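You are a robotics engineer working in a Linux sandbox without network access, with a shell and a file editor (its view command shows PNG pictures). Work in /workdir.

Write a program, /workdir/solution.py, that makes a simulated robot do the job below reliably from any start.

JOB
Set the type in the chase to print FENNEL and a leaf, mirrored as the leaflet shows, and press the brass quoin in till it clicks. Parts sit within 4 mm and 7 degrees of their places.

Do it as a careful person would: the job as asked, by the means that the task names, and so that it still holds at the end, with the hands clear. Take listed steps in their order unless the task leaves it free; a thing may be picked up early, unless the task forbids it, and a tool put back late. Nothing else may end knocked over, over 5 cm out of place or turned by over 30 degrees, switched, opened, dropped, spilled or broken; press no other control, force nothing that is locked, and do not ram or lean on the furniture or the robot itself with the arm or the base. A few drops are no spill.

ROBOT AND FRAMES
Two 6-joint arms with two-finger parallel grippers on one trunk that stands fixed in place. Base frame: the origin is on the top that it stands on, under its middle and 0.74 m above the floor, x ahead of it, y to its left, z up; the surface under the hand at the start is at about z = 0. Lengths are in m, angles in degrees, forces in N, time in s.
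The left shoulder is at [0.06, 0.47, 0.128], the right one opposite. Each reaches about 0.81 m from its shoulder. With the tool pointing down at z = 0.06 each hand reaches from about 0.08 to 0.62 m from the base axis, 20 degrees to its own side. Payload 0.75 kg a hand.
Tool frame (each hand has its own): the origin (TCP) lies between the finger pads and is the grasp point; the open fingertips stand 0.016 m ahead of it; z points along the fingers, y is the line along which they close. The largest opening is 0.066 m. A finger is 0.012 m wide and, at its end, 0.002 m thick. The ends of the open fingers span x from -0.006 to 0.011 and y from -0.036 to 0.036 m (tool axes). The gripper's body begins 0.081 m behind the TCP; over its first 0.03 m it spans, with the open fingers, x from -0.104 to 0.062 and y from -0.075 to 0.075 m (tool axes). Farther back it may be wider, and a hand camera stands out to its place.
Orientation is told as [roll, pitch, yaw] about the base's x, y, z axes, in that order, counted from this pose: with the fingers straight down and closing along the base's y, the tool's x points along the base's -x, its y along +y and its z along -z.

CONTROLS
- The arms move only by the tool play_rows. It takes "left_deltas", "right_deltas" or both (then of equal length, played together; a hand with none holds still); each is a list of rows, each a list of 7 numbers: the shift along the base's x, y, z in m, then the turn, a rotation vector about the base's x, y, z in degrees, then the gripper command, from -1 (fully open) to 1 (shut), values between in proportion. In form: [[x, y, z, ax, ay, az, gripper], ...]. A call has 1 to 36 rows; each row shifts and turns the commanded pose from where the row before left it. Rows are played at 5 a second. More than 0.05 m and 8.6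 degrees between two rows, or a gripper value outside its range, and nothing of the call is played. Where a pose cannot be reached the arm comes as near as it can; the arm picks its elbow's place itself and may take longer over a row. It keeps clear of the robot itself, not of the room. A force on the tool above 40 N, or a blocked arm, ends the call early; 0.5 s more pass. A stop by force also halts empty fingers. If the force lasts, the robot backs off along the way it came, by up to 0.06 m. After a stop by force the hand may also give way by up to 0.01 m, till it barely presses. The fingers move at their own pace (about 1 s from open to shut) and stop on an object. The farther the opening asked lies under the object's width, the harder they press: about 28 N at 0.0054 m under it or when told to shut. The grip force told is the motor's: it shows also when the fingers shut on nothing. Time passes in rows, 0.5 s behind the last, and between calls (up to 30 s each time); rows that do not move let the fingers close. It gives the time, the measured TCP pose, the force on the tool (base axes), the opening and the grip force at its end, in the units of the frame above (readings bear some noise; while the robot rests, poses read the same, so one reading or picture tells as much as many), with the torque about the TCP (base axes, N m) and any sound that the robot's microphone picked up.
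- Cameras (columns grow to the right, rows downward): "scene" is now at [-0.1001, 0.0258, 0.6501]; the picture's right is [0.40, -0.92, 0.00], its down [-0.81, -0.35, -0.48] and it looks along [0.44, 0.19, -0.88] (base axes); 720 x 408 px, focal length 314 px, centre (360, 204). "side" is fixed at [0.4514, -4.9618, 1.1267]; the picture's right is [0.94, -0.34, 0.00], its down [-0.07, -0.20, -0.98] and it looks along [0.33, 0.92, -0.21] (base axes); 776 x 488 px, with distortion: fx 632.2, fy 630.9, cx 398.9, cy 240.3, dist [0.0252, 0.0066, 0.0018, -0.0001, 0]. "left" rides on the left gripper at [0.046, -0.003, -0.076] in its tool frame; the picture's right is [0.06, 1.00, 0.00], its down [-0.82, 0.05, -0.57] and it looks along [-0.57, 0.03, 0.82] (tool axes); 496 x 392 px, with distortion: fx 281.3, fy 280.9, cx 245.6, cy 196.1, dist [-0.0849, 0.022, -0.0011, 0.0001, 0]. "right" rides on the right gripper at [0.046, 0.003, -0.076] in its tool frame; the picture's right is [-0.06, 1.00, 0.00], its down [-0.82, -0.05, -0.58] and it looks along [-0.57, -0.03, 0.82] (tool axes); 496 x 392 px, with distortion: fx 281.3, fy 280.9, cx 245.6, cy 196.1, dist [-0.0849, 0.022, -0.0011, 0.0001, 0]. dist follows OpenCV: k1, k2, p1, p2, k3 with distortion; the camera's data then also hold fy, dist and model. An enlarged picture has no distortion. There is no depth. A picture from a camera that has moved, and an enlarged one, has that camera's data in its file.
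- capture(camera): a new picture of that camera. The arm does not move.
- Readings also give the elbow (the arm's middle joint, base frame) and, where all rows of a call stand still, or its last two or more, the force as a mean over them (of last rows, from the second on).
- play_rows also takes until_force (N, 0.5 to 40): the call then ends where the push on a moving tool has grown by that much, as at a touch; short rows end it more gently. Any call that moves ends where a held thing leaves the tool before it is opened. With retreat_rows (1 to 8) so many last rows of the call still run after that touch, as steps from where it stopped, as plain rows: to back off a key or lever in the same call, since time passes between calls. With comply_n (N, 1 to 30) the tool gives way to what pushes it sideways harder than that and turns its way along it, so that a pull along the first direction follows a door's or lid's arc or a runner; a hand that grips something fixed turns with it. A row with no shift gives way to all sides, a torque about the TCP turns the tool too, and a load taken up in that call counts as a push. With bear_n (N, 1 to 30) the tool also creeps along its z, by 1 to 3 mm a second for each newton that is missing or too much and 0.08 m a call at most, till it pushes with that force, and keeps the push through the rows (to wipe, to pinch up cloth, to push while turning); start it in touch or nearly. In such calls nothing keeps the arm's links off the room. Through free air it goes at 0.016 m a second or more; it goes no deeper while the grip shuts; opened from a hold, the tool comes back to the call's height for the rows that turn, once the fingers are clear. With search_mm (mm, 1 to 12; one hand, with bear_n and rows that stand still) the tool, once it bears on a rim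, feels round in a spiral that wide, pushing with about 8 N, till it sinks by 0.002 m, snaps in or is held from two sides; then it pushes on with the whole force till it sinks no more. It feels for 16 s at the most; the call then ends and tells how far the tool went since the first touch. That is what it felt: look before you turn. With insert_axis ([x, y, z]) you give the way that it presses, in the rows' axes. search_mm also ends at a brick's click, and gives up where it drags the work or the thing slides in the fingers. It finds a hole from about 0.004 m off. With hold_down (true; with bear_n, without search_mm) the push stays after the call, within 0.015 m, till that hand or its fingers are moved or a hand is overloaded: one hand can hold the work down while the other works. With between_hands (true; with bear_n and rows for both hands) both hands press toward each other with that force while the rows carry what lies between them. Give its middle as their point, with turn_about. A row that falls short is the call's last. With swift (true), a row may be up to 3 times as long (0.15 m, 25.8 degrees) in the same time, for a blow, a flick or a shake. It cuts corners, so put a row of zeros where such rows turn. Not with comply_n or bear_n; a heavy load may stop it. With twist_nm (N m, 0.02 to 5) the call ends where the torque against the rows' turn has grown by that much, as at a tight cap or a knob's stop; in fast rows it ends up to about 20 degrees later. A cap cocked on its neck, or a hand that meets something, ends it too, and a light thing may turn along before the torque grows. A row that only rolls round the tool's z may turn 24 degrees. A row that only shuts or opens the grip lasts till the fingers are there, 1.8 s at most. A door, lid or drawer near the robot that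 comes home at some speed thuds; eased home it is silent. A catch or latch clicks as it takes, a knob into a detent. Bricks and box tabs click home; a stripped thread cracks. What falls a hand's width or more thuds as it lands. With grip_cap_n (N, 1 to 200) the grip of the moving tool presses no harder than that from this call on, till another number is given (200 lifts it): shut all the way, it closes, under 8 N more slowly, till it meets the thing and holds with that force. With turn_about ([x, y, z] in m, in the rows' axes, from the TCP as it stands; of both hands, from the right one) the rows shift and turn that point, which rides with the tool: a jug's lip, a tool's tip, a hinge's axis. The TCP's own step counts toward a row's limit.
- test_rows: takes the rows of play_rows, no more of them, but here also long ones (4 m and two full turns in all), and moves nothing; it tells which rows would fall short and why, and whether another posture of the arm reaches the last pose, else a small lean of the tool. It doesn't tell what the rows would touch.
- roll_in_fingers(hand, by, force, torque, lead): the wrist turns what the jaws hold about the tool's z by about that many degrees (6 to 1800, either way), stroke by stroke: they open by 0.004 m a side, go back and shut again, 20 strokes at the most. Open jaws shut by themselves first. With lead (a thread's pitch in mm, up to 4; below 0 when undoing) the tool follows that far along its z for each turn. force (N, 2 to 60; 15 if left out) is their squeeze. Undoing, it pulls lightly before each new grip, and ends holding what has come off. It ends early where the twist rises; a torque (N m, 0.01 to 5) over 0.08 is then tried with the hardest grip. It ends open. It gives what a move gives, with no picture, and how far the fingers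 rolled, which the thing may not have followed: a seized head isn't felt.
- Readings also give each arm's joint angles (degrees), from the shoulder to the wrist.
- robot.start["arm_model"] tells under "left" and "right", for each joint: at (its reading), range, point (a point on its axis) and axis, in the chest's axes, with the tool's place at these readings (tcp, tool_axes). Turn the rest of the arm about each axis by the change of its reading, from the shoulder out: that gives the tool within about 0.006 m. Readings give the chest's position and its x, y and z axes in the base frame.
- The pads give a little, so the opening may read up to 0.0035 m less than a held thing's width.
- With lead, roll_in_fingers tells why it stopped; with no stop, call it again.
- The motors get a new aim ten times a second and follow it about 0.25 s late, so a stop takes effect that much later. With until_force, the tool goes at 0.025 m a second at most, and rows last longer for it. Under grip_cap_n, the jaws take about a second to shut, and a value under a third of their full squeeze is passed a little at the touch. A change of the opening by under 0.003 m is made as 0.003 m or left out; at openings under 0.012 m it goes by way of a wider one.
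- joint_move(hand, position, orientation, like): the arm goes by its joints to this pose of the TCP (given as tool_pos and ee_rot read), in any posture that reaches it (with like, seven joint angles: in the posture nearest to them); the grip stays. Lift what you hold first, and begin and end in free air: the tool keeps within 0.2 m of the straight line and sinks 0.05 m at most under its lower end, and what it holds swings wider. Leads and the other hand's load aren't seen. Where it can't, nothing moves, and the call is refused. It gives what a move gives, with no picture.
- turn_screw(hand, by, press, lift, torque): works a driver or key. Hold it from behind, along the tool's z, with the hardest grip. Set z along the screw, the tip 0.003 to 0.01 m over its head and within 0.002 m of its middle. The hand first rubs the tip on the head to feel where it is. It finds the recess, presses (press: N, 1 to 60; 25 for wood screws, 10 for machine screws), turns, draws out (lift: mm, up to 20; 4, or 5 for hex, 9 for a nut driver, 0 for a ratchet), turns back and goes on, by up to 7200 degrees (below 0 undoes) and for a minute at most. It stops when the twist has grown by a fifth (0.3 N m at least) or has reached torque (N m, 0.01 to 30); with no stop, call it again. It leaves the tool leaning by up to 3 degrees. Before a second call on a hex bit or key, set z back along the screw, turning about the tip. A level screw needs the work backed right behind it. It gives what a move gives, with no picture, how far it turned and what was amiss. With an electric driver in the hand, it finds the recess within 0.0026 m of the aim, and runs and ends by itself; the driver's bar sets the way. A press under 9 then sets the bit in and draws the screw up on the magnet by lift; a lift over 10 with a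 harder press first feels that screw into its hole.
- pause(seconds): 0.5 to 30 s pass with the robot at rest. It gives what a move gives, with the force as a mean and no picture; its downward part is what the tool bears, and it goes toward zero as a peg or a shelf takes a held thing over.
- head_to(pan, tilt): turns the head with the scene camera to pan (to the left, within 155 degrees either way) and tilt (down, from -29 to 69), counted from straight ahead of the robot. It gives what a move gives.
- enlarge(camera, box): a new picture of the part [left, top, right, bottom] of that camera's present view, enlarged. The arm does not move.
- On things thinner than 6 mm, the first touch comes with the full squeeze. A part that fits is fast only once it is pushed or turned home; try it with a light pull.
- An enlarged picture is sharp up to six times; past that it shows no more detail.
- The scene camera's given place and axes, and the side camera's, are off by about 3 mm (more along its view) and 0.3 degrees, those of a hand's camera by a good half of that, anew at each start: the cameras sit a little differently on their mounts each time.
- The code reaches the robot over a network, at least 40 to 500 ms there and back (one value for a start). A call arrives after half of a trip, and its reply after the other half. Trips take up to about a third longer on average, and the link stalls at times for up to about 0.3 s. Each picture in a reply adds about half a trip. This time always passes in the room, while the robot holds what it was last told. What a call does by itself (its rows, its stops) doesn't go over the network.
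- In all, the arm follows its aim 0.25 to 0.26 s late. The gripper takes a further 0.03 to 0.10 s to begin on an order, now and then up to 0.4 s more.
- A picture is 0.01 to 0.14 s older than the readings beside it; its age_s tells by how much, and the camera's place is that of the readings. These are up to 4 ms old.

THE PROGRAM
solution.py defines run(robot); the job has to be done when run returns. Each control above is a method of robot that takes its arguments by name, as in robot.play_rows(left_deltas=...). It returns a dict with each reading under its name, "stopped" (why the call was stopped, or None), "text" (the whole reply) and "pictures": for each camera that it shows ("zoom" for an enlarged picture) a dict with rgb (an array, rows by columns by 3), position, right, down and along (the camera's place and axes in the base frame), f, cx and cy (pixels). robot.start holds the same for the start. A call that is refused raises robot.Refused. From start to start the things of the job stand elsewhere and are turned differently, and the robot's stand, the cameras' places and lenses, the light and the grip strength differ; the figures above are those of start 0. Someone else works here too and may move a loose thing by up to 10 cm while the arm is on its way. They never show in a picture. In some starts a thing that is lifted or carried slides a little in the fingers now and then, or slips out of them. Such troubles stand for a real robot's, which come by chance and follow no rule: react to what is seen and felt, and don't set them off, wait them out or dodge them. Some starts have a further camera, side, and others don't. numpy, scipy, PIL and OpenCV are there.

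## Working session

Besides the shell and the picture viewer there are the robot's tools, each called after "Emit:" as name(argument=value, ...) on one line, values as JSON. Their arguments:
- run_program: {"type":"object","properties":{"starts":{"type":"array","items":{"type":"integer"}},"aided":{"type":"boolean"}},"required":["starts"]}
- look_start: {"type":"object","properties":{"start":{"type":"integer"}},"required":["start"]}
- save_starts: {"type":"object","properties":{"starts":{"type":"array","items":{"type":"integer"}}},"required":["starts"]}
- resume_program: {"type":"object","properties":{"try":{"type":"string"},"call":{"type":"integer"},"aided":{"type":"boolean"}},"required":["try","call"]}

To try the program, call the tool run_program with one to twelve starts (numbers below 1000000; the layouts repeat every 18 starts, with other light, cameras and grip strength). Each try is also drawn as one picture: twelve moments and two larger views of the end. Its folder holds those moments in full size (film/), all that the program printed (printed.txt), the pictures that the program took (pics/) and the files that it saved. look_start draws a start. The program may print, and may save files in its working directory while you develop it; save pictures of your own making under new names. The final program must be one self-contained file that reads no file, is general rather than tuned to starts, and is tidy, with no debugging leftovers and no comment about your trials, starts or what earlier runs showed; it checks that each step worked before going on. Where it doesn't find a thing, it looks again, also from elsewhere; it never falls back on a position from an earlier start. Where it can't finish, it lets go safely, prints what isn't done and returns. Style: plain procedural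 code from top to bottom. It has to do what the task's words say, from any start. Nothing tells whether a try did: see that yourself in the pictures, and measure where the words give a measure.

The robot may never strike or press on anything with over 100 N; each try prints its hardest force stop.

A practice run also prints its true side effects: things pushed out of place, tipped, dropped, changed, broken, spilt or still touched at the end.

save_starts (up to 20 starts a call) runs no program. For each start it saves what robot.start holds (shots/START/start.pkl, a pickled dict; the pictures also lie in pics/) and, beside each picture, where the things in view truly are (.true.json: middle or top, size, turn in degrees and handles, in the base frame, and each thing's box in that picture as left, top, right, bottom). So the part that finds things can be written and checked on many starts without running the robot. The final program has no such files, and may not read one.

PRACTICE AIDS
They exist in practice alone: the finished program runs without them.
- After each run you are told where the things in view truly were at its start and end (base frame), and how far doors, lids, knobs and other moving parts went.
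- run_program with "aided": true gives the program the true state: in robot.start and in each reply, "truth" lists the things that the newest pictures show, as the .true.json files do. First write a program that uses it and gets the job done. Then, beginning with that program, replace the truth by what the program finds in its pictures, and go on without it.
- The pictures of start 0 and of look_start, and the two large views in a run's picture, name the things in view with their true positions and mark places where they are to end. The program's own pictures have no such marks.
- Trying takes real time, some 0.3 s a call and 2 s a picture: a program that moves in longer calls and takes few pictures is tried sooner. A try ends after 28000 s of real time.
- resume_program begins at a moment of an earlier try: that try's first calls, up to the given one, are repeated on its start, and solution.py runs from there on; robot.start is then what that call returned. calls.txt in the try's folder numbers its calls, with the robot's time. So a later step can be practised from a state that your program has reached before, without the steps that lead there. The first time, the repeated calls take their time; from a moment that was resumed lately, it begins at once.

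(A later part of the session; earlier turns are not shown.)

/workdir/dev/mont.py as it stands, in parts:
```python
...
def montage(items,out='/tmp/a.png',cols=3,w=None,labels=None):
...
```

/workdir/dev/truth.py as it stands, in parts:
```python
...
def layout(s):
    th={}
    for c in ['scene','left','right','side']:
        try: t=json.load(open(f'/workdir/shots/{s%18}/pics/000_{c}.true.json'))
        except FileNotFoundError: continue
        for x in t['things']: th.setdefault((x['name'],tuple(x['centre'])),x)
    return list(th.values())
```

```bash
cd /workdir && cat src/c_motion.py src/d_find.py
```

```text
# ---------------------------------------------------------------- the arms

def start_job(robot):
    """All that is known while the job runs. The belief holds the errors of both arms' joint readings and the chase's x, y and yaw."""
    chest = np.eye(4)
    chest[:3, :3] = np.array(robot.start['chest axes']).T
    chest[:3, 3] = np.array(robot.start['chest position']) * 1000
    job = dict(robot=robot, reading=robot.start, pieces=[], chase=None, leaflet=None, belief=np.zeros(15),
               doubt=np.diag(np.array([0.7, 0.7, 0.7, 2.5, 2.5, 2.5] * 2 + [1e3, 1e3, 1e2]) ** 2))
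    for index, hand in enumerate(HANDS):
        model = robot.start['arm_model'][hand]
        moving = np.ptp(model['range'], axis=1) > 1
        tool = np.eye(4)
        tool[:3, :3] = Rotation.from_matrix(np.array(model['tool_axes']).T * (-1, 1, -1)).as_matrix()
        tool[:3, 3] = np.array(model['tcp']) * 1000
        job[hand] = dict(moving=moving, at=np.array(model['at'])[moving], range=np.array(model['range'])[moving],
                         axes=np.array(model['axis'])[moving] @ chest[:3, :3].T, tool=chest @ tool,
                         points=carry(chest, np.array(model['point'])[moving] * 1000),
                         part=slice(6 * index, 6 * index + 6), opening=OPEN, held=None, lag=np.zeros(6))
        picture = robot.start['pictures'][hand]
        camera = rigid(np.array(picture['position']) * 1000)
        camera[:3, :3] = Rotation.from_matrix(np.transpose([picture[key] for key in ('right', 'down', 'along')])).as_matrix()
        job[hand]['camera'] = inv(read_pose(job, hand)) @ camera
    return job


def forward(arm, joints):
    """The hand's pose at these joint angles, and the step that one degree of each joint gives it."""
    pose, axes, points = np.eye(4), [], []
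    for axis, point, angle in zip(arm['axes'], arm['points'], joints - arm['at']):
        axes.append(pose[:3, :3] @ axis)
        points.append(carry(pose, point))
        link = rigid(turn=axis * angle)
        link[:3, 3] = point - link[:3, :3] @ point
        pose = pose @ link
    pose = pose @ arm['tool']
    return pose, np.r_[np.radians(np.cross(axes, pose[:3, 3] - points)).T, np.transpose(axes)]


def joints_for(arm, pose, joints):
    """The joint angles for a pose, sought from the given ones."""
    for _ in range(40):
        now, rates = forward(arm, joints)
        miss = step_between(now, pose)
        if np.abs(miss).max() < 0.01:
            break
        change = np.linalg.solve(rates.T @ rates + 0.01 * np.eye(6), rates.T @ miss)
        joints = joints + change / max(1, np.abs(change).max() / 20)
    return joints


def read_joints(job, hand):
    return np.array(job['reading'][hand + '_joint angles'])[job[hand]['moving']]


def read_pose(job, hand):
    pose = rigid(np.array(job['reading'][hand + '_tool_pos']) * 1000)
    pose[:3, :3] = Rotation.from_euler('xyz', job['reading'][hand + '_ee_rot'], degrees=True).as_matrix()
    return pose


def read_opening(job, hand):
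    return job['reading'][hand + '_opening'] * 1000


def hand_pose(job, hand):
    """Where the hand truly is, as far as the errors of its readings are known."""
    arm, joints = job[hand], read_joints(job, hand)
    return forward(arm, joints + job['belief'][arm['part']])[0] @ inv(forward(arm, joints)[0]) @ read_pose(job, hand)


def chase_pose(job):
    x, y, yaw = job['belief'][12:]
    return rigid((x, y, RIM), (0, 0, yaw))


def learn(job, hand, view, found, of_chase):
    """Corrects the arm's readings by a fit of something that lies flat. Returns its corrected pose."""
    arm, pose, before = job[hand], found['pose'], hand_pose(job, hand)
    lever = np.eye(6)
    lever[:3, 3:] = np.radians(np.cross(np.eye(3), pose[:3, 3] - before[:3, 3])).T
    effect = np.zeros((6, 15))
    effect[:, arm['part']] = lever @ forward(arm, read_joints(job, hand) + job['belief'][arm['part']])[1]
    effect[(0, 1, 5), (12, 13, 14)] = -1
    axes = np.kron(np.eye(2), pose[:3, :3])
    sight = np.r_[pose[:3, 3] - view['camera'][:3, 3], 0, 0, 0] * (0.003 if of_chase else 0.012)
    noise = (4 * axes @ found['spread'] @ axes.T + np.outer(sight, sight)
             + lever @ np.diag([1, 1, 1, 0.3, 0.3, 0.3]) ** 2 @ lever.T)
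    flat = chase_pose(job) if of_chase else rigid((*pose[:2, 3], HEIGHT), (0, 0, yaw_of(pose)))
    used = slice(0, 6) if of_chase else slice(2, 5)
    effect, noise, miss = effect[used], noise[used, used], step_between(pose, flat)[used]
    job['doubt'][arm['part'], arm['part']] += np.diag([0.03, 0.03, 0.03, 0.1, 0.1, 0.1]) ** 2
    trust = inv(effect @ job['doubt'] @ effect.T + noise)
    trust /= max(1, miss @ trust @ miss / 12)
    gain = job['doubt'] @ effect.T @ trust
    job['belief'] = job['belief'] + gain @ miss
    job['doubt'] = job['doubt'] - gain @ effect @ job['doubt']
    return hand_pose(job, hand) @ inv(before) @ pose


def bearing(job, hand, pose):
    """How far a pose is from the arm's shoulder, and in which direction."""
    x, y = pose[:2, 3] - job[hand]['points'][0, :2]
    return np.hypot(x, y), np.degrees(np.arctan2(y, x))


def twist_of(job, hand, pose):
    """How far the wrist is turned from its middle at this pose."""
    return wrap(yaw_of(pose) - bearing(job, hand, pose)[1])


def route(job, hand, goals, pace=30):
    """The steps that lead the hand along straight lines through the goals, without overturning the wrist.

    Each joint is commanded ahead by its lag. Also returns the joints' command at the end.
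    """
    arm, errors = job[hand], job['belief'][job[hand]['part']]
    start, lag, steps = hand_pose(job, hand), arm['lag'], []
    joints = joints_for(arm, start, read_joints(job, hand) + errors)
    command = forward(arm, joints - errors + lag)[0]
    for goal in goals:
        ends = [np.r_[pose[:3, 3], turn_of(pose @ rigid(turn=(0, 0, -yaw_of(pose)))), twist_of(job, hand, pose)]
                for pose in (start, goal)]
        change = ends[1] - ends[0]
        swing = abs(change[6] + wrap(bearing(job, hand, goal)[1] - bearing(job, hand, start)[1]))
        count = int(1.3 * max(norm(change[:3]) / pace, (norm(change[3:6]) + swing) / 8)) + 1
        for share in np.arange(1, count + 1) / count:
            place = ends[0] + change * (share - 0.05 * np.sin(2 * np.pi * share))
            pose = rigid(place[:3], place[3:6])
            pose = pose @ rigid(turn=(0, 0, place[6] + bearing(job, hand, pose)[1]))
            before, joints = joints, joints_for(arm, pose, joints)
            lag = np.clip(lag + 8 * LAG * (joints - before), -LAG, LAG)
            aim = forward(arm, joints - errors + lag)[0]
            step = step_between(command, aim)
            parts = int(max(norm(step[:3]) / 48, norm(step[3:]) / 8.4)) + 1
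            steps += [step / parts] * parts
            command = aim
        start = goal
    return steps, joints - errors + lag


def as_rows(job, hand, steps):
    grip = 1 - 2 * job[hand]['opening'] / OPEN
    return [[*(np.array(step[:3]) / 1000).tolist(), *np.array(step[3:], float).tolist(), grip] for step in steps]


def play(job, hand, steps, **options):
    """Plays steps as rows. Returns why they were stopped, or None."""
    rows = as_rows(job, hand, steps)
    for first in range(0, len(rows), 36):
        job['reading'] = job['robot'].play_rows(**{hand + '_deltas': rows[first:first + 36]}, **options)
        if job['reading']['stopped']:
            break
    return job['reading']['stopped']


def move(job, hand, *goals, pace=30):
    arm = job[hand]
    steps, command = route(job, hand, goals, pace)
    stopped = play(job, hand, steps + [STILL])
    arm['lag'] = np.clip(command - joints_for(arm, read_pose(job, hand), read_joints(job, hand)), -LAG, LAG)
    return stopped


def set_fingers(job, hand, opening):
    job[hand]['opening'] = opening
    play(job, hand, [STILL] * 2)


def settle(job, hand, goal, within=(1, 1, 1, 1, 1, 1), tries=10):
    """Nudges the hand until it rests at the goal, against the friction of its joints."""
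    for _ in range(tries):
        miss = step_between(hand_pose(job, hand), goal)
        if np.all(np.abs(miss) < within):
            return True
        if move(job, hand, goal):
            break
    return False


# ---------------------------------------------------------------- looking

def photo(job, hand, around=None):
    """A view from the hand's camera; with around, an enlarged one of just these points."""
    tool = hand_pose(job, hand)
    lens = job['robot'].start['pictures'][hand]
    camera = tool @ job[hand]['camera']
    if around is None:
        picture = job['robot'].capture(camera=hand)['pictures'][hand]
    else:
        seen = carry(inv(camera), around)
        places = cv2.projectPoints(seen, np.zeros(3), np.zeros(3), np.array(
            [[lens['f'], 0, lens['cx']], [0, lens['f'], lens['cy']], [0, 0, 1.0]]), np.array(lens.get('dist', [0] * 5), float))[0][:, 0]
        frame = np.array(lens['rgb'].shape[1::-1])
        size = frame * np.clip((np.ptp(places, axis=0) / frame).max(), 1 / 6, 0.95)
        corner = np.clip((places.min(0) + places.max(0) - size) / 2, 0, frame - size)
        picture = job['robot'].enlarge(camera=hand, box=np.r_[corner, corner + size].astype(int).tolist())['pictures']['zoom']
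    return make_view(picture, camera, tool, read_opening(job, hand))


def calibrate_camera(job, hand, view):
    """Finds where the camera sits on the hand from the fingertips in its picture."""
    model = finger_model(view['opening'])
    view = dict(view, clear=np.ones_like(view['clear']))
    guess = search(view, view['tool'] @ rigid(PAD), [(view['tool'], model)], 8, 0.5)[0][1]
    found = fit(view, guess, lambda eye: model, (4, 4, 4, 0.01, 0.01, 0.01), 1.5, view['tool'])
    if found['score'] > 0.85:
        job[hand]['camera'] = inv(found['pose']) @ view['camera']
    return found['score'] > 0.85


def body_of(kind):
    """Half sizes and middle of the box round a piece."""
    top = 0 if kind == 'quoin' else RELIEF
    return np.array([WIDTH[kind] / 2, DEPTH / 2, (HEIGHT + top) / 2]), np.array([0, 0, (top - HEIGHT) / 2])


def corners_of(pose, half, centre=(0, 0, 0)):
    return carry(pose, np.array([(x, y, z) for x in (-1, 1) for y in (-1, 1) for z in (-1, 1)]) * half + centre)


def match_piece(view, kind, poses, span, doubt):
    """The best fit of a piece near one of the poses."""
    def model_for(eye):
        return piece_model(kind, eye)
    trials = [(pose, model_for(eye_in(view, pose))) for pose in poses]
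    guess = max(search(view, poses[0], trials, span), key=lambda result: result[0])[1]
    return fit(view, fit(view, guess, model_for, doubt)['pose'], model_for, doubt, 1, guess)


def match_chase(view, pose, span, turn, doubt):
    """The best fit of the chase near a pose, turned by up to turn about the point under the hand."""
    pivot = rigid((np.clip((inv(pose) @ view['tool'])[0, 3], -100, 100), 0, 0))
    poses = [pose @ pivot @ rigid(turn=(0, 0, angle)) @ inv(pivot) for angle in np.arange(-turn, turn + 0.1, 1.5)]
    model = chase_model(eye_in(view, pose))
    guess = max(search(view, pose, [(trial, model) for trial in poses], span, max(0.6, span / 20)), key=lambda result: result[0])[1]
    return fit(view, fit(view, guess, chase_model, doubt, max(1.5, span / 5))['pose'], chase_model, doubt, 1, guess)
```

```bash
cd /workdir && cat dev/e3.py dev/hook.py dev/mk.sh dev/ld.py dev/show.py dev/truth.py
```

```text
def _chase(job,hand,span):
    v=photo(job,hand); P=chase_pose(job); r=match_chase(v,P,span,6,(20,20,10,5,5,5))
    print('chase',round(r['score'],2),step_between(P,r['pose']),end=' ')
    if r['score']>.7: q=learn(job,hand,v,r,True); print('->',step_between(chase_pose(job),q),job['belief'][[0,1,2,3,4,5,12,13,14]])
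    return v
def vec(P): return np.r_[P[:3,3],turn_of(P)]
def _settle(job,h,G,within):
    for k in range(6):
        m=step_between(hand_pose(job,h),G); print('     settle',m)
        if np.all(abs(m)<within): return
        move(job,h,G)
def _pick(job,h,kind,P):
    grip=rigid(-PAD-(0,0,BITE)); job[h]['opening']=44
    move(job,h,raised(P@grip,55))
    for span,up in((20,18),(6,0)):
        v=photo(job,h,corners_of(P,(20+span,20+span,10),(0,0,-8)))
        f=match_piece(v,kind,[P@rigid(turn=(0,0,a)) for a in(0,-5,5)],span,(9,9,5,3,3,5)); Q=learn(job,h,v,f,False)
        print(' piece',kind,round(f['score'],2),step_between(P,Q)); P=rigid(Q[:3,3],(0,0,yaw_of(Q)))
        move(job,h,raised(P@grip,up)); _settle(job,h,raised(P@grip,up),(1.5,1.5,1.5,1.2,1.2,1.2))
    H=inv(hand_pose(job,h))@P
    set_fingers(job,h,0); print(' grip',read_opening(job,h),job['reading'][h+'_gripper_force'],vec(inv(hand_pose(job,h))@P))
    move(job,h,raised(P@grip,55))
    Q=hand_pose(job,h)@inv(grip); v=photo(job,h,corners_of(Q,(25,25,12),(0,0,-8)))
    f=match_piece(v,kind,[Q],6,(3,2,3,2,4,2)); H=inv(v['tool'])@f['pose']; print(' in hand',round(f['score'],2),vec(grip@H),read_opening(job,h))
    return H
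def _look(job,h,kind,H,done):
    T=hand_pose(job,h); C=chase_pose(job); x=(inv(C)@T)[0,3]
    v=photo(job,h,np.r_[corners_of(T@H,(20,20,10),(0,0,-8)),corners_of(C,(1,46,0),(x-25,0,0))])
    f=match_piece(v,kind,[T@H],4,(2,2,2,2,3,2)); H=inv(T)@f['pose']
    w=hide(v,f['pose'],*body_of(kind))
    for k,P in done: w=hide(w,C@P,body_of(k)[0]+1,body_of(k)[1])
    c=match_chase(w,C,5,1.5,(3,3,2,.7,.7,1)); rel=inv(c['pose'])@f['pose']
    print('  look %.2f %.2f'%(f['score'],c['score']),'rel',vec(rel),'chase',step_between(C,c['pose']),'hand',vec(rigid(-PAD-(0,0,BITE))@H),job['reading'][h+'_wrist_force'])
    return H,c['pose'],rel
def _set(job,h,kind,H,edge_x,done):
    x=edge_x-WIDTH[kind]/2; gap=1.5 if kind=='quoin' else 3.5
    def at(x,y,z,roll): return rigid((x,y-15,z))@rigid(turn=(roll,0,0))@rigid((0,15,20))
    C=chase_pose(job)
    move(job,h,C@at(x-gap,2.5,30,5)@inv(H),C@at(x-gap,2.5,18,5)@inv(H))
    H,C,rel=_look(job,h,kind,H,done)
    G=C@at(x-gap,2.5,15,5)@inv(H); move(job,h,G); _settle(job,h,G,(1.2,1.2,3,1,1,.6))
    G=C@at(x-gap,2.5,3,5)@inv(H); move(job,h,G)
    H,C,rel=_look(job,h,kind,H,done); print('   want',vec(at(x-gap,2.5,3,5)))
    G=C@at(x-gap,2.5,3,5)@inv(H); _settle(job,h,G,(1.2,1.2,2,1,1,.6))
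    for g in([at(x-gap,2.5,-6,5)],[at(x-gap,-4,-4,5)],[at(x-gap,-2,-12,0)],[at(x+(-3 if kind=='quoin' else 3),0,-10,0)]):
        move(job,h,*[C@p@inv(H) for p in g],pace=3); _look(job,h,kind,H,done)
    set_fingers(job,h,42); P=hand_pose(job,h); move(job,h,raised(P,45))
    Q=C@rigid((x,0,SEAT)); v=photo(job,h,corners_of(Q,(35,45,10),(0,0,-8)))
    v2=v
    f=match_piece(v,kind,[Q],6,(4,4,4,3,3,3)); c=match_chase(hide(v,Q,*body_of(kind)),chase_pose(job),5,1.5,(3,3,2,.7,.7,1)); rel=inv(c['pose'])@f['pose']
    print(' set %.2f %.2f'%(f['score'],c['score']),vec(rel),'want',x)
    done.append((kind,rel)); return rel[0,3]-WIDTH[kind]/2
def main(robot):
    job=start_job(robot); h='left'
    C=_truth(robot,'chase')[0]; job['belief'][12:]=[*C[:2,3],yaw_of(C)]
    move(job,h,C@rigid((-100,0,130)))
    v=photo(job,h); print(calibrate_camera(job,h,v))
    _chase(job,h,30)
    for x,y,z,a in((0,-20,120,90),(-50,0,60,0)):
        move(job,h,chase_pose(job)@rigid((x,y,z),(0,0,a))); _chase(job,h,15)
    e=97.5; done=[]; C2=chase_pose(job)@inv(C)
    for kind,P in(('F',_truth(robot,'letter f')[0]),('N',_truth(robot,'letter n')[0]@rigid(turn=(0,0,180))),('N',_truth(robot,'letter n')[1]),('leaf',_truth(robot,'leaf orn')[0])):
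        H=_pick(job,h,kind,P); e=_set(job,h,kind,H,e,done)
run=_wrap(main)


# ================= development hooks
import pickle as _pickle, time as _time, traceback as _tb
np.set_printoptions(precision=2, suppress=True, linewidth=200)
_LOG = []
_VIEWS = []
class _Rec:
    def __init__(s, r): s._r = r; s.start = r.start; s.Refused = r.Refused; s.truth = {}; s.n = 0
    def __getattr__(s, name):
        def call(**k):
            out = getattr(s._r, name)(**k); s.n += 1
            _LOG.append(dict(call=name, n=s.n, args=k, out={a: b for a, b in out.items() if a != 'pictures'}))
            if out.get('pictures'): s.pic = list(out['pictures'].values())[0]
            if 'truth' in out: s.last_truth = out['truth']
            if name == 'play_rows' and (out['stopped'] or 'sound' in out['text'].lower()): print('   !!', s.n, out['stopped'], [l for l in out['text'].split('\n') if 'sound' in l.lower()])
            return out
        return call
_photo = photo
def photo(job, hand, around=None):
    v = _photo(job, hand, around); r = job['robot']
    v['id'] = len(_VIEWS)
    _VIEWS.append(dict(pic=r.pic, camera=v['camera'], tool=v['tool'], opening=v['opening'], hand=hand, n=r.n, fits=[], belief=job['belief'].copy(),
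                       read={a: b for a, b in job['reading'].items() if a not in ('pictures', 'arm_model', 'text')}))
    return v
_fit = fit
def fit(view, pose, model_for, *a, **k):
    f = _fit(view, pose, model_for, *a, **k)
    if 'id' in view: _VIEWS[view['id']]['fits'].append(dict(f, model=model_for(eye_in(view, f['pose'])), clear=np.packbits(view['clear'])))
    return f
def _wrap(main):
    def run(robot):
        t0 = _time.time(); rec = _Rec(robot)
        try: main(rec)
        except Exception: print(_tb.format_exc())
        print('calls', rec.n, 'views', len(_VIEWS), 'cpu %.0f' % _time.process_time(), 'clock', [l['out']['clock'] for l in _LOG if 'clock' in l['out']][-1:])
        _pickle.dump(dict(log=_LOG, views=_VIEWS, truth=robot.start.get('truth'), model=robot.start.get('arm_model')), open('data.pkl', 'wb'))
    return run
def _truth(robot, name):
    return [rigid((t['centre'][0] * 1000, t['centre'][1] * 1000, 20), (0, 0, t['yaw'])) for t in robot.start['truth'] if name in t['name']]
#!/bin/sh
cd /workdir; cat src/[a-y]_*.py dev/hook.py "$1" > solution.py; python3 -m py_compile solution.py
import pickle,sys,glob,time,json; sys.path.insert(0,'/workdir/dev')
from mont import montage
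for f in sorted(glob.glob('/workdir/src/[a-y]_*.py')): exec(compile(open(f).read(),f,'exec'))
np.set_printoptions(precision=2,suppress=True,linewidth=200)
def rawview(pic,r,h,dt=(0,0,0)):
    E=np.eye(4);E[:3,:3]=Rotation.from_euler('xyz',r[h+'_ee_rot'],degrees=True).as_matrix();E[:3,3]=np.array(r[h+'_tool_pos'])*1000
    T=np.eye(4); T[:3,:3]=Rotation.from_matrix(np.array([pic['right'],pic['down'],pic['along']]).T).as_matrix(); T[:3,3]=np.array(pic['position'])*1000+E[:3,:3]@dt
    v=make_view(pic,T,E,r[h+'_opening']*1000); v['rgb']=und(pic); return v
def und(p):
    if 'dist' not in p: return p['rgb']
    return cv2.undistort(p['rgb'],np.array([[p['f'],0,p['cx']],[0,p['fy'],p['cy']],[0,0,1]]),np.array(p['dist'],float))
def draw(v,pose,model,im=None,gain=1):
    if im is None:
        im=np.clip(v['rgb']*float(gain),0,255).astype(np.uint8); im[v['clear']==0,2]=90
    m=model(eye_in(v,pose)); q,n,t,vis=find_edges(v,pose,m,max(1.5,.4*pixels_per_mm(v,pose))); u=project(v,pose,m[:,:3])
    for a,b,w,s in zip(u,q,t,vis):
        if s: cv2.circle(im,tuple(np.round(a*4).astype(int).tolist()),4,(0,255,0) if w>.5 and norm(a-b)<1.2 else (255,0,0),-1,shift=2)
    return im
def rectify(v,pose,x0,x1,y0,y1,res,z=0,img=None):
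    X,Y=np.meshgrid(np.arange(x0,x1,res),np.arange(y1,y0,-res)); u=project(v,pose,np.dstack([X,Y,X*0+z]))
    return sample(v['rgb'] if img is None else img,u)
def tpose(t,z): return rigid((t['centre'][0]*1000,t['centre'][1]*1000,z),(0,0,t['yaw']))
class _R: pass
def devjob(s=0):
    r=_R(); r.start=pickle.load(open(f'/workdir/shots/{s%18}/start.pkl','rb')); return start_job(r)
def load(run): return pickle.load(open(glob.glob(f'/workdir/runs/{run}*/data.pkl')[0],'rb'))
def getview(d):
    v=make_view(d['pic'],d['camera'],d['tool'],d['opening']); v['rgb']=und(d['pic']); return v
exec(open('/workdir/dev/ld.py').read())
def show(d,gain=None):
    v=getview(d); im=v['rgb'].copy()
    if gain is None: gain=max(1,110/im.mean())
    im=np.clip(im*float(gain),0,255).astype(np.uint8); fs=d['fits']
    fs=[f for i,f in enumerate(fs) if i==len(fs)-1 or norm(fs[i+1]['pose'][:3,3]-f['pose'][:3,3])>5 or abs(len(f['model'])-len(fs[i+1]['model']))>25]
    for i,f in enumerate(fs[-6:]):
        w=dict(v,clear=np.unpackbits(f['clear'])[:v['clear'].size].reshape(v['clear'].shape))
        draw(w,f['pose'],lambda e:f['model'],im); cv2.putText(im,'%.2f'%f['score'],(440,15+15*i),0,.45,(255,255,0))
    return im
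if __name__=='__main__':
    D=load(sys.argv[1]); idx=[]
    for a in sys.argv[2].split(','):
        idx+=list(range(len(D['views'])))[slice(*[int(x) if x else None for x in a.split(':')])] if ':' in a else [int(a)]
    montage([show(D['views'][i]) for i in idx],cols=int(sys.argv[3]) if len(sys.argv)>3 else 4,labels=[f"{i} n{D['views'][i]['n']}" for i in idx],w=int(sys.argv[4]) if len(sys.argv)>4 else None)
import json,numpy as np
def layout(s):
    th={}
    for c in ['scene','left','right','side']:
        try: t=json.load(open(f'/workdir/shots/{s%18}/pics/000_{c}.true.json'))
        except FileNotFoundError: continue
        for x in t['things']: th.setdefault((x['name'],tuple(x['centre'])),x)
    return list(th.values())
```

View /workdir/start0/pics/000_scene.png

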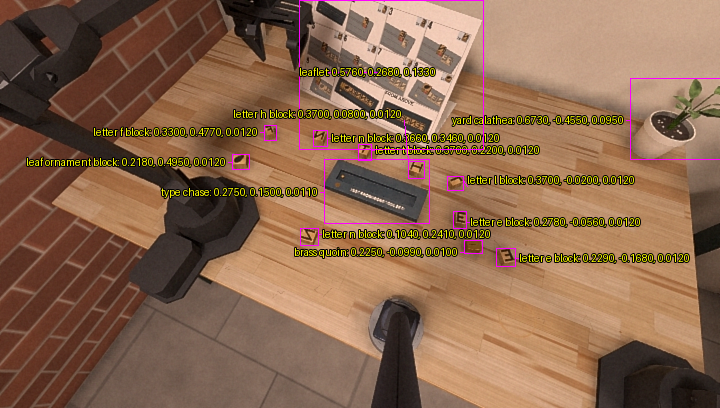

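```bash
cd /workdir && cat runs/012_start0/printed.txt | head -150; python3 -c "
exec(open('dev/truth.py').read())
for t in layout(0): print(t)
"
```

```text
True
chase 0.77 [-7.06  6.71 -0.08  0.88  1.8  -2.29] -> [-0.1   0.1   0.32  0.07  0.18 -0.01] [ -0.     0.09   0.08  -0.56  -1.9   -0.02 277.07 151.63 -92.44]
chase 0.79 [ 3.45 -0.7  -2.12  0.03  0.86  0.06] -> [ 0.12 -0.16 -0.66 -0.08  0.23  0.  ] [  0.    -0.09   0.08  -1.02  -2.09   2.15 283.38 152.06 -90.36]
chase 0.8 [-0.23  0.08  0.04  0.06 -0.23  0.04] -> [-0.07  0.04  0.03  0.04 -0.15  0.04] [  0.01  -0.08   0.07  -0.94  -2.05   2.13 282.9  151.97 -90.33]
 piece F 0.8 [ 7.59  1.62 -1.18 -0.67  0.24 -0.26]
     settle [ 0.51 -0.38 -1.23 -0.09 -0.1  -0.02]
 piece F 0.86 [ 0.04  0.2   0.38 -0.15  0.33  0.26]
     settle [ 0.3   0.55  0.05  0.3  -0.   -0.29]
 grip 28.9 27.6 [-3.34  1.02 -7.81  0.22  0.12 -0.59]
 in hand 0.88 [-0.03  0.33  0.62  0.09  0.11  0.01] 28.9
  look 0.72 0.80 rel [82.41  1.1  31.76  5.1   0.28  0.11] chase [ 2.08  0.39  1.    0.15  0.31 -0.13] hand [-0.4   0.22  1.25 -0.14 -0.2   0.03] [-0.5, 2.6, 3.8]
     settle [ 1.07  0.23  3.81 -0.03 -0.38  0.66]
     settle [-0.51 -1.83  3.12 -0.58  0.12  0.07]
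     settle [ 0.68  0.91 -0.48 -0.1  -0.29 -0.05]
  look 0.70 0.79 rel [84.17  2.   27.63  5.61 -0.34 -0.76] chase [ 2.03  0.53  0.64  0.2   0.26 -0.17] hand [-0.49  0.21  1.32 -0.06 -0.27 -0.46] [1.1, -1.7, 5.6]
   want [84.    0.7  24.23  5.    0.    0.  ]
     settle [-1.18  0.14 -3.4   0.32  0.61  0.78]
     settle [ 0.31 -0.29  0.68  0.01  0.    0.06]
  look 0.64 0.80 rel [84.7   0.29 19.    5.69 -0.    0.5 ] chase [ 1.98  0.69  0.67  0.18  0.22 -0.1 ] hand [-0.43  0.16  1.34  0.68 -0.07 -0.13] [0.7, -4.1, 18.4]
  look 0.64 0.81 rel [84.67 -0.09 18.77  6.41 -0.39  0.56] chase [ 2.1   0.62  0.48  0.13  0.17 -0.13] hand [-0.47  0.19  1.31  0.67 -0.16  0.02] [8.2, -13.0, 0.4]
  look 0.64 0.80 rel [84.87  0.65 19.8   2.42 -0.19  0.15] chase [ 2.04  0.71  0.48  0.04  0.33 -0.11] hand [-0.45  0.09  1.6   1.31  0.58 -0.04] [-6.2, 15.8, 17.5]
  look 0.41 0.80 rel [89.42  0.95 17.19  0.06  2.13  0.59] chase [ 2.18  0.83  0.62  0.16  0.33 -0.14] hand [-0.61 -0.02  3.15 -0.06  2.01 -0.37] [-7.7, 20.7, 23.0]
 set 0.82 0.83 [84.62 -0.67 11.14 -0.4  -0.9  -0.07] want 87.5
 piece N 0.83 [ 7.92  2.33 -1.24  0.01 -0.   -0.71]
     settle [ 0.49 -1.67 -2.09  0.44  0.03  0.02]
     settle [ 0.26 -2.21  1.23 -0.02 -0.13  0.02]
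     settle [ 0.96 -0.04  1.03 -0.21 -0.06  0.02]
 piece N 0.9 [-0.34  0.33  1.05  0.02  0.24 -0.08]
     settle [ 0.91  2.65 -1.41  0.59  0.15 -0.01]
     settle [ 1.42 -1.6   0.96 -0.45 -0.2  -0.42]
     settle [ 1.7   0.66  1.08  0.16 -0.31 -0.32]
     settle [-0.68 -0.85 -0.08 -0.1  -0.04  0.08]
 grip 28.9 27.4 [-2.92 -1.82 -9.29 -0.07 -0.01  0.48]
 in hand 0.87 [ 1.06  0.28 -0.6   0.16  0.13 -0.01] 28.9
  look 0.80 0.80 rel [56.93  1.59 36.87  5.38 -0.25  0.12] chase [ 1.89  0.28  1.19  0.1   0.13 -0.12] hand [ 0.58  0.25  0.46 -0.4  -0.49 -0.38] [2.6, -0.7, 5.1]
     settle [ 1.15 -1.73  5.01 -0.86 -0.09  0.07]
     settle [ 0.24  1.23  2.77 -0.17 -0.2   0.07]
     settle [-2.28  0.39 -0.29  0.12  0.1   0.18]
     settle [ 0.54  0.24 -0.27  0.04 -0.01 -0.02]
  look 0.79 0.77 rel [57.9   3.8  25.43  5.23  0.16  0.08] chase [ 1.67  0.23  0.67  0.06  0.04 -0.15] hand [ 0.51  0.28  0.61 -0.74 -0.2  -0.32] [1.2, -2.3, 5.2]
   want [57.37  0.7  24.23  5.    0.    0.  ]
     settle [-3.07  0.58 -1.18 -0.15  0.23 -0.09]
     settle [-0.9   1.07  0.63  0.43 -0.29 -0.29]
  look 0.80 0.79 rel [57.79  0.47 19.52  6.59 -0.18 -0.25] chase [ 1.49  0.37  0.77  0.01  0.1  -0.13] hand [ 0.41  0.22  1.13  0.2   0.05 -0.33] [2.7, -6.0, 15.3]
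  look 0.77 0.80 rel [56.08 -2.59 17.21  5.86  0.01  0.11] chase [ 1.86  0.07  1.14 -0.06  0.16 -0.39] hand [ 0.16  0.21  1.71 -0.29 -0.23 -0.28] [5.1, -3.0, 6.5]
  look 0.78 0.76 rel [55.24 -0.86 12.27  0.4  -0.2  -0.29] chase [ 1.43  0.53  0.88 -0.02  0.16 -0.04] hand [ 0.18  0.34  1.89 -1.09 -0.56 -0.52] [-2.4, 12.0, 10.0]
  look 0.79 0.82 rel [62.9  -0.57 11.07 -0.78  0.21  0.  ] chase [ 1.56  0.43  0.63 -0.16  0.22 -0.06] hand [ 0.37  0.33  1.4  -1.44 -0.42 -0.41] [-3.0, 14.8, 11.0]
 set 0.77 0.73 [63.03 -0.09 10.17  0.33 -0.2  -0.08] want 60.86923090769288
 piece N 0.8 [ 8.65  0.5  -1.12  0.02 -0.1  -0.59]
     settle [ 2.04 -3.45  0.84 -1.23  0.02  0.13]
     settle [-0.33  0.15 -0.05  0.37 -0.11  0.23]
 piece N 0.89 [-0.11  0.64  1.16 -0.75  0.02 -0.18]
     settle [-0.25 -0.31  1.05  0.    0.36 -0.1 ]
 grip 28.9 28.1 [-3.86 -0.37 -7.01  0.04  0.46 -0.1 ]
 in hand 0.9 [-0.19  0.23  1.08 -0.07  0.39 -0.09] 28.9
  look 0.79 0.78 rel [32.9   1.33 32.51  3.86  1.15  0.31] chase [ 1.12  0.45  0.47  0.06  0.33 -0.06] hand [-0.44  0.26  1.49 -0.25  0.32  0.2 ] [0.1, -0.9, 5.4]
     settle [ 0.57 -2.35  9.71 -1.25 -1.03 -0.03]
     settle [-1.49 -1.9   3.82 -0.59  0.04  0.01]
     settle [ 1.7   0.95 -1.84  0.6  -0.31 -0.2 ]
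     settle [-0.76 -0.89 -0.65 -0.08  0.32  0.31]
  look 0.70 0.79 rel [32.87 -0.79 22.32  5.09 -0.2  -0.03] chase [ 1.42  0.6   0.64  0.01  0.25 -0.12] hand [-0.4   0.19  1.19 -0.07  0.29  0.05] [1.0, -0.3, 5.5]
   want [32.03  0.7  24.23  5.    0.    0.  ]
     settle [1.51 0.8  1.89 0.2  0.09 0.04]
     settle [ 1.1  -1.87  1.87 -0.42 -0.28  0.02]
     settle [ 0.38 -0.08  1.72  0.17 -0.3   0.03]
  look 0.70 0.76 rel [32.98  2.31 19.48  5.64 -0.36 -0.17] chase [ 1.06  0.56  0.54 -0.02  0.29 -0.02] hand [-0.42  0.17  1.27 -0.23  0.43 -0.07] [-2.6, 5.4, 7.7]
  look 0.73 0.78 rel [32.83 -2.29 19.59  4.11 -0.34  0.2 ] chase [ 1.1   0.55  0.58 -0.01  0.27 -0.07] hand [-0.75  0.27  2.31 -1.13  0.25 -0.04] [7.5, -4.9, 0.5]
  look 0.76 0.79 rel [30.31 -0.48 11.86 -0.84 -0.45 -0.57] chase [ 1.05  0.66  0.53 -0.11  0.3  -0.04] hand [-0.79  0.27  2.55 -1.25 -0.27 -0.39] [-5.0, 11.0, 9.8]
  look 0.76 0.78 rel [36.12 -0.42 11.81 -1.22 -0.28  0.  ] chase [ 1.01  0.58  0.57  0.01  0.3  -0.06] hand [-0.75  0.28  2.54 -1.03 -0.09 -0.27] [-5.7, 13.0, 10.9]
 set 0.75 0.73 [36.15 -0.68 10.54  0.18 -0.2   0.02] want 35.53009994710747
 piece leaf 0.82 [ 7.51  2.25 -0.17 -0.37  0.3  -0.58]
     settle [  2.75   0.48 -12.68   0.29   1.11  -0.21]
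     settle [  3.34   0.49 -11.37   0.29   1.11  -0.21]
     settle [  3.56   0.49 -11.16   0.28   1.11  -0.2 ]
     settle [  3.76   0.5  -11.06   0.29   1.11  -0.1 ]
     settle [  3.85   0.5  -10.85   0.29   1.11  -0.1 ]
     settle [  3.83   0.69 -10.55   0.33   1.02  -0.1 ]
 piece leaf 0.81 [-0.32  0.63  0.89 -0.49  0.59  0.25]
     settle [  0.73   1.09 -16.63  -0.1   -0.49   0.08]
     settle [  0.72   1.1  -16.63  -0.09  -0.49   0.08]
     settle [  0.72   1.1  -16.53  -0.09  -0.49   0.08]
     settle [  0.62   1.09 -16.53  -0.09  -0.49   0.08]
     settle [  0.62   1.09 -16.53  -0.09  -0.49   0.08]
     settle [  0.61   1.11 -16.44  -0.09  -0.48   0.09]
 grip 0.0 19.8 [ -4.66   0.52 -24.78   0.19  -0.29   0.09]
 in hand 0.19 [-1.83  5.04  0.14  0.08  0.03  0.26] 0.0
  look 0.20 0.80 rel [-2.48  0.39 34.68  5.74  1.47 -0.17] chase [ 0.8   0.44  0.77  0.06  0.12 -0.13] hand [-3.82  3.38  0.15  0.23  0.33  0.49] [0.4, 0.1, 5.0]
     settle [-0.89 -1.8   2.22 -0.22  0.21  0.21]
     settle [-0.29 -0.41  0.72 -0.01  0.09 -0.3 ]
  look 0.17 0.82 rel [ 3.39 -0.51 23.18  4.41 -0.34  0.21] chase [ 1.    0.45  0.69  0.04  0.07 -0.16] hand [-4.42  2.93  0.49  0.03  0.25  0.7 ] [0.8, 0.2, 5.5]
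   want [ 2.4   0.7  24.23  5.    0.    0.  ]
     settle [ 1.11  0.95  0.97  0.34 -0.59 -0.2 ]
  look 0.25 0.78 rel [-0.06  0.25 12.78  4.71  0.22 -0.02] chase [ 1.14  0.34  0.51  0.03  0.06 -0.11] hand [-6.84  2.4   0.34 -0.36  0.44  0.46] [1.7, -0.4, 6.0]
  look 0.19 0.82 rel [ 0.12 -0.97 17.41  4.95  0.35 -0.14] chase [ 0.97  0.22  0.44  0.02  0.09 -0.09] hand [-6.29  7.38  0.17 -0.04  0.38  0.46] [6.6, -10.8, -4.7]
  look 0.34 0.77 rel [-3.57 -0.69  5.94 -0.19  0.37 -0.28] chase [ 0.68  0.37  0.62 -0.02  0.15 -0.12] hand [-8.68  5.58  1.    0.22  0.16  0.36] [-8.2, 10.5, 0.6]
  look 0.25 0.81 rel [ 4.03 -0.16  7.78 -0.24  1.58 -0.03] chase [ 0.91  0.48  0.4  -0.    0.16 -0.1 ] hand [-7.12  2.29 -0.33 -0.26  1.12  0.51] [-1.9, 2.8, 1.8]
 set 0.39 0.72 [10.28 -0.51  8.53  0.46 -0.44  0.1 ] want 5.895485860800719
calls 134 views 44 cpu 6 clock [170.8]
{'name': 'leaf ornament block', 'centre': [0.218, 0.495, 0.012], 'size': [0.033, 0.03, 0.023], 'yaw': -62.0, 'tilt': 0, 'foot_top_z': [0.0, 0.023], 'box': [232, 154, 249, 169]}
{'name': 'letter l block', 'centre': [0.37, -0.02, 0.012], 'size': [0.018, 0.03, 0.023], 'yaw': 46.0, 'tilt': 0, 'foot_top_z': [0.0, 0.023], 'box': [447, 176, 463, 190]}
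{'name': 'letter e block', 'centre': [0.278, -0.056, 0.012], 'size': [0.022, 0.03, 0.023], 'yaw': 100.0, 'tilt': 0, 'foot_top_z': [0.0, 0.023], 'box': [453, 211, 466, 228]}
{'name': 'letter n block', 'centre': [0.366, 0.346, 0.012], 'size': [0.028, 0.03, 0.023], 'yaw': 100.0, 'tilt': 0, 'foot_top_z': [0.0, 0.023], 'box': [313, 130, 327, 146]}
{'name': 'letter n block', 'centre': [0.104, 0.241, 0.012], 'size': [0.028, 0.03, 0.023], 'yaw': 7.0, 'tilt': 0, 'foot_top_z': [0.0, 0.023], 'box': [300, 228, 318, 245]}
{'name': 'letter e block', 'centre': [0.229, -0.168, 0.012], 'size': [0.022, 0.03, 0.023], 'yaw': -57.0, 'tilt': 0, 'foot_top_z': [0.0, 0.023], 'box': [496, 248, 515, 266]}
{'name': 'letter f block', 'centre': [0.33, 0.477, 0.012], 'size': [0.02, 0.03, 0.023], 'yaw': -45.0, 'tilt': 0, 'foot_top_z': [0.0, 0.023], 'box': [264, 125, 276, 140]}
{'name': 'brass quoin', 'centre': [0.225, -0.099, 0.01], 'size': [0.022, 0.03, 0.02], 'yaw': 19.0, 'tilt': 0, 'foot_top_z': [0.0, 0.02], 'box': [464, 240, 482, 253]}
{'name': 'letter t block', 'centre': [0.37, 0.22, 0.012], 'size': [0.025, 0.03, 0.023], 'yaw': -90.0, 'tilt': 0, 'foot_top_z': [0.0, 0.023], 'box': [358, 144, 371, 160]}
{'name': 'yard calathea', 'centre': [0.673, -0.455, 0.095], 'size': [0.115, 0.137, 0.191], 'yaw': -111.0, 'tilt': 0, 'foot_top_z': [0.0, 0.191], 'box': [630, 78, 720, 159]}
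{'name': 'leaflet', 'centre': [0.576, 0.268, 0.133], 'size': [0.42, 0.193, 0.265], 'yaw': -99.0, 'tilt': 0, 'foot_top_z': [0.0, 0.265], 'box': [299, 0, 483, 149]}
{'name': 'type chase', 'centre': [0.275, 0.15, 0.011], 'size': [0.236, 0.084, 0.021], 'yaw': -90.0, 'tilt': 0, 'foot_top_z': [0.0, 0.021], 'box': [324, 159, 429, 223]}
{'name': 'letter h block', 'centre': [0.37, 0.08, 0.012], 'size': [0.03, 0.03, 0.023], 'yaw': -90.0, 'tilt': 0, 'foot_top_z': [0.0, 0.023], 'box': [408, 161, 424, 178]}
```

```bash
cd /workdir && ls pics | head -30; for d in runs/002_start9 runs/003_start9 runs/004_start0; do echo $d; ls $d $d/pics | head -60 | tr '\n' ' '; echo; done; ls /tmp/*.png
```

```text
runs/002_start9
runs/002_start9: calls.txt film film.png pics printed.txt solution.py  runs/002_start9/pics: 000_left.json 000_left.png 000_right.json 000_right.png 000_scene.json 000_scene.png 000_side.json 000_side.png 002_scene.json 002_scene.png 003_zoom.json 003_zoom.png 004_zoom.json 004_zoom.png 005_zoom.json 005_zoom.png 006_zoom.json 006_zoom.png 007_zoom.json 007_zoom.png 008_zoom.json 008_zoom.png 009_zoom.json 009_zoom.png 010_zoom.json 010_zoom.png 011_zoom.json 011_zoom.png 012_zoom.json 012_zoom.png 
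runs/003_start9
runs/003_start9: calls.txt film film.png pics printed.txt solution.py  runs/003_start9/pics: 000_left.json 000_left.png 000_right.json 000_right.png 000_scene.json 000_scene.png 000_side.json 000_side.png 046_left.json 046_left.png 047_zoom.json 047_zoom.png 
runs/004_start0
runs/004_start0: calls.txt data.pkl film film.png pics printed.txt solution.py  runs/004_start0/pics: 000_left.json 000_left.png 000_right.json 000_right.png 000_scene.json 000_scene.png 000_side.json 000_side.png 003_left.json 003_left.png 004_zoom.json 004_zoom.png 008_left.json 008_left.png 009_zoom.json 009_zoom.png 012_left.json 012_left.png 013_zoom.json 013_zoom.png 017_left.json 017_left.png 018_zoom.json 018_zoom.png 021_left.json 021_left.png 022_zoom.json 022_zoom.png 026_left.json 026_left.png 027_zoom.json 027_zoom.png 030_left.json 030_left.png 031_zoom.json 031_zoom.png 036_left.json 036_left.png 037_zoom.json 037_zoom.png 041_left.json 041_left.png 042_zoom.json 042_zoom.png 047_left.json 047_left.png 048_zoom.json 048_zoom.png 052_left.json 052_left.png 
/tmp/a.png
/tmp/b.png
/tmp/m0.png
/tmp/m1.png
/tmp/m2.png
```

```bash
cd /workdir && python3 -c "
import sys; sys.path.insert(0,'dev')
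from mont import montage
import cv2,numpy as np
ims=[cv2.imread(f'runs/002_start9/pics/{i:03d}_zoom.png')[...,::-1].copy() for i in range(3,13)]
print([i.shape for i in ims])
montage(ims,cols=3,w=600)
"; cat dev/mont.py
```

```text
[(408, 720, 3), (408, 720, 3), (408, 720, 3), (408, 720, 3), (408, 720, 3), (408, 720, 3), (408, 720, 3), (408, 720, 3), (408, 720, 3), (408, 720, 3)]
import sys,glob,numpy as np
from PIL import Image, ImageDraw
def montage(items,out='/tmp/a.png',cols=3,w=None,labels=None):
    ims=[Image.open(x).convert('RGB') if isinstance(x,str) else Image.fromarray(x) for x in items]
    if w: ims=[i.resize((w,int(i.height*w/i.width)),Image.LANCZOS) for i in ims]
    W=max(i.width for i in ims);H=max(i.height for i in ims)
    cols=min(cols,len(ims)); rows=-(-len(ims)//cols)
    M=Image.new('RGB',(W*cols,H*rows))
    for k,i in enumerate(ims):
        M.paste(i,(W*(k%cols),H*(k//cols)))
        l=labels[k] if labels else (items[k].split('/')[-1] if isinstance(items[k],str) else '')
        ImageDraw.Draw(M).text((W*(k%cols)+3,H*(k//cols)+2),str(l),fill=(0,255,255))
    M.save(out)
if __name__=='__main__':
    cols=int(sys.argv[1]); w=int(sys.argv[2])
    montage(sys.argv[3:],cols=cols,w=w or None)
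```

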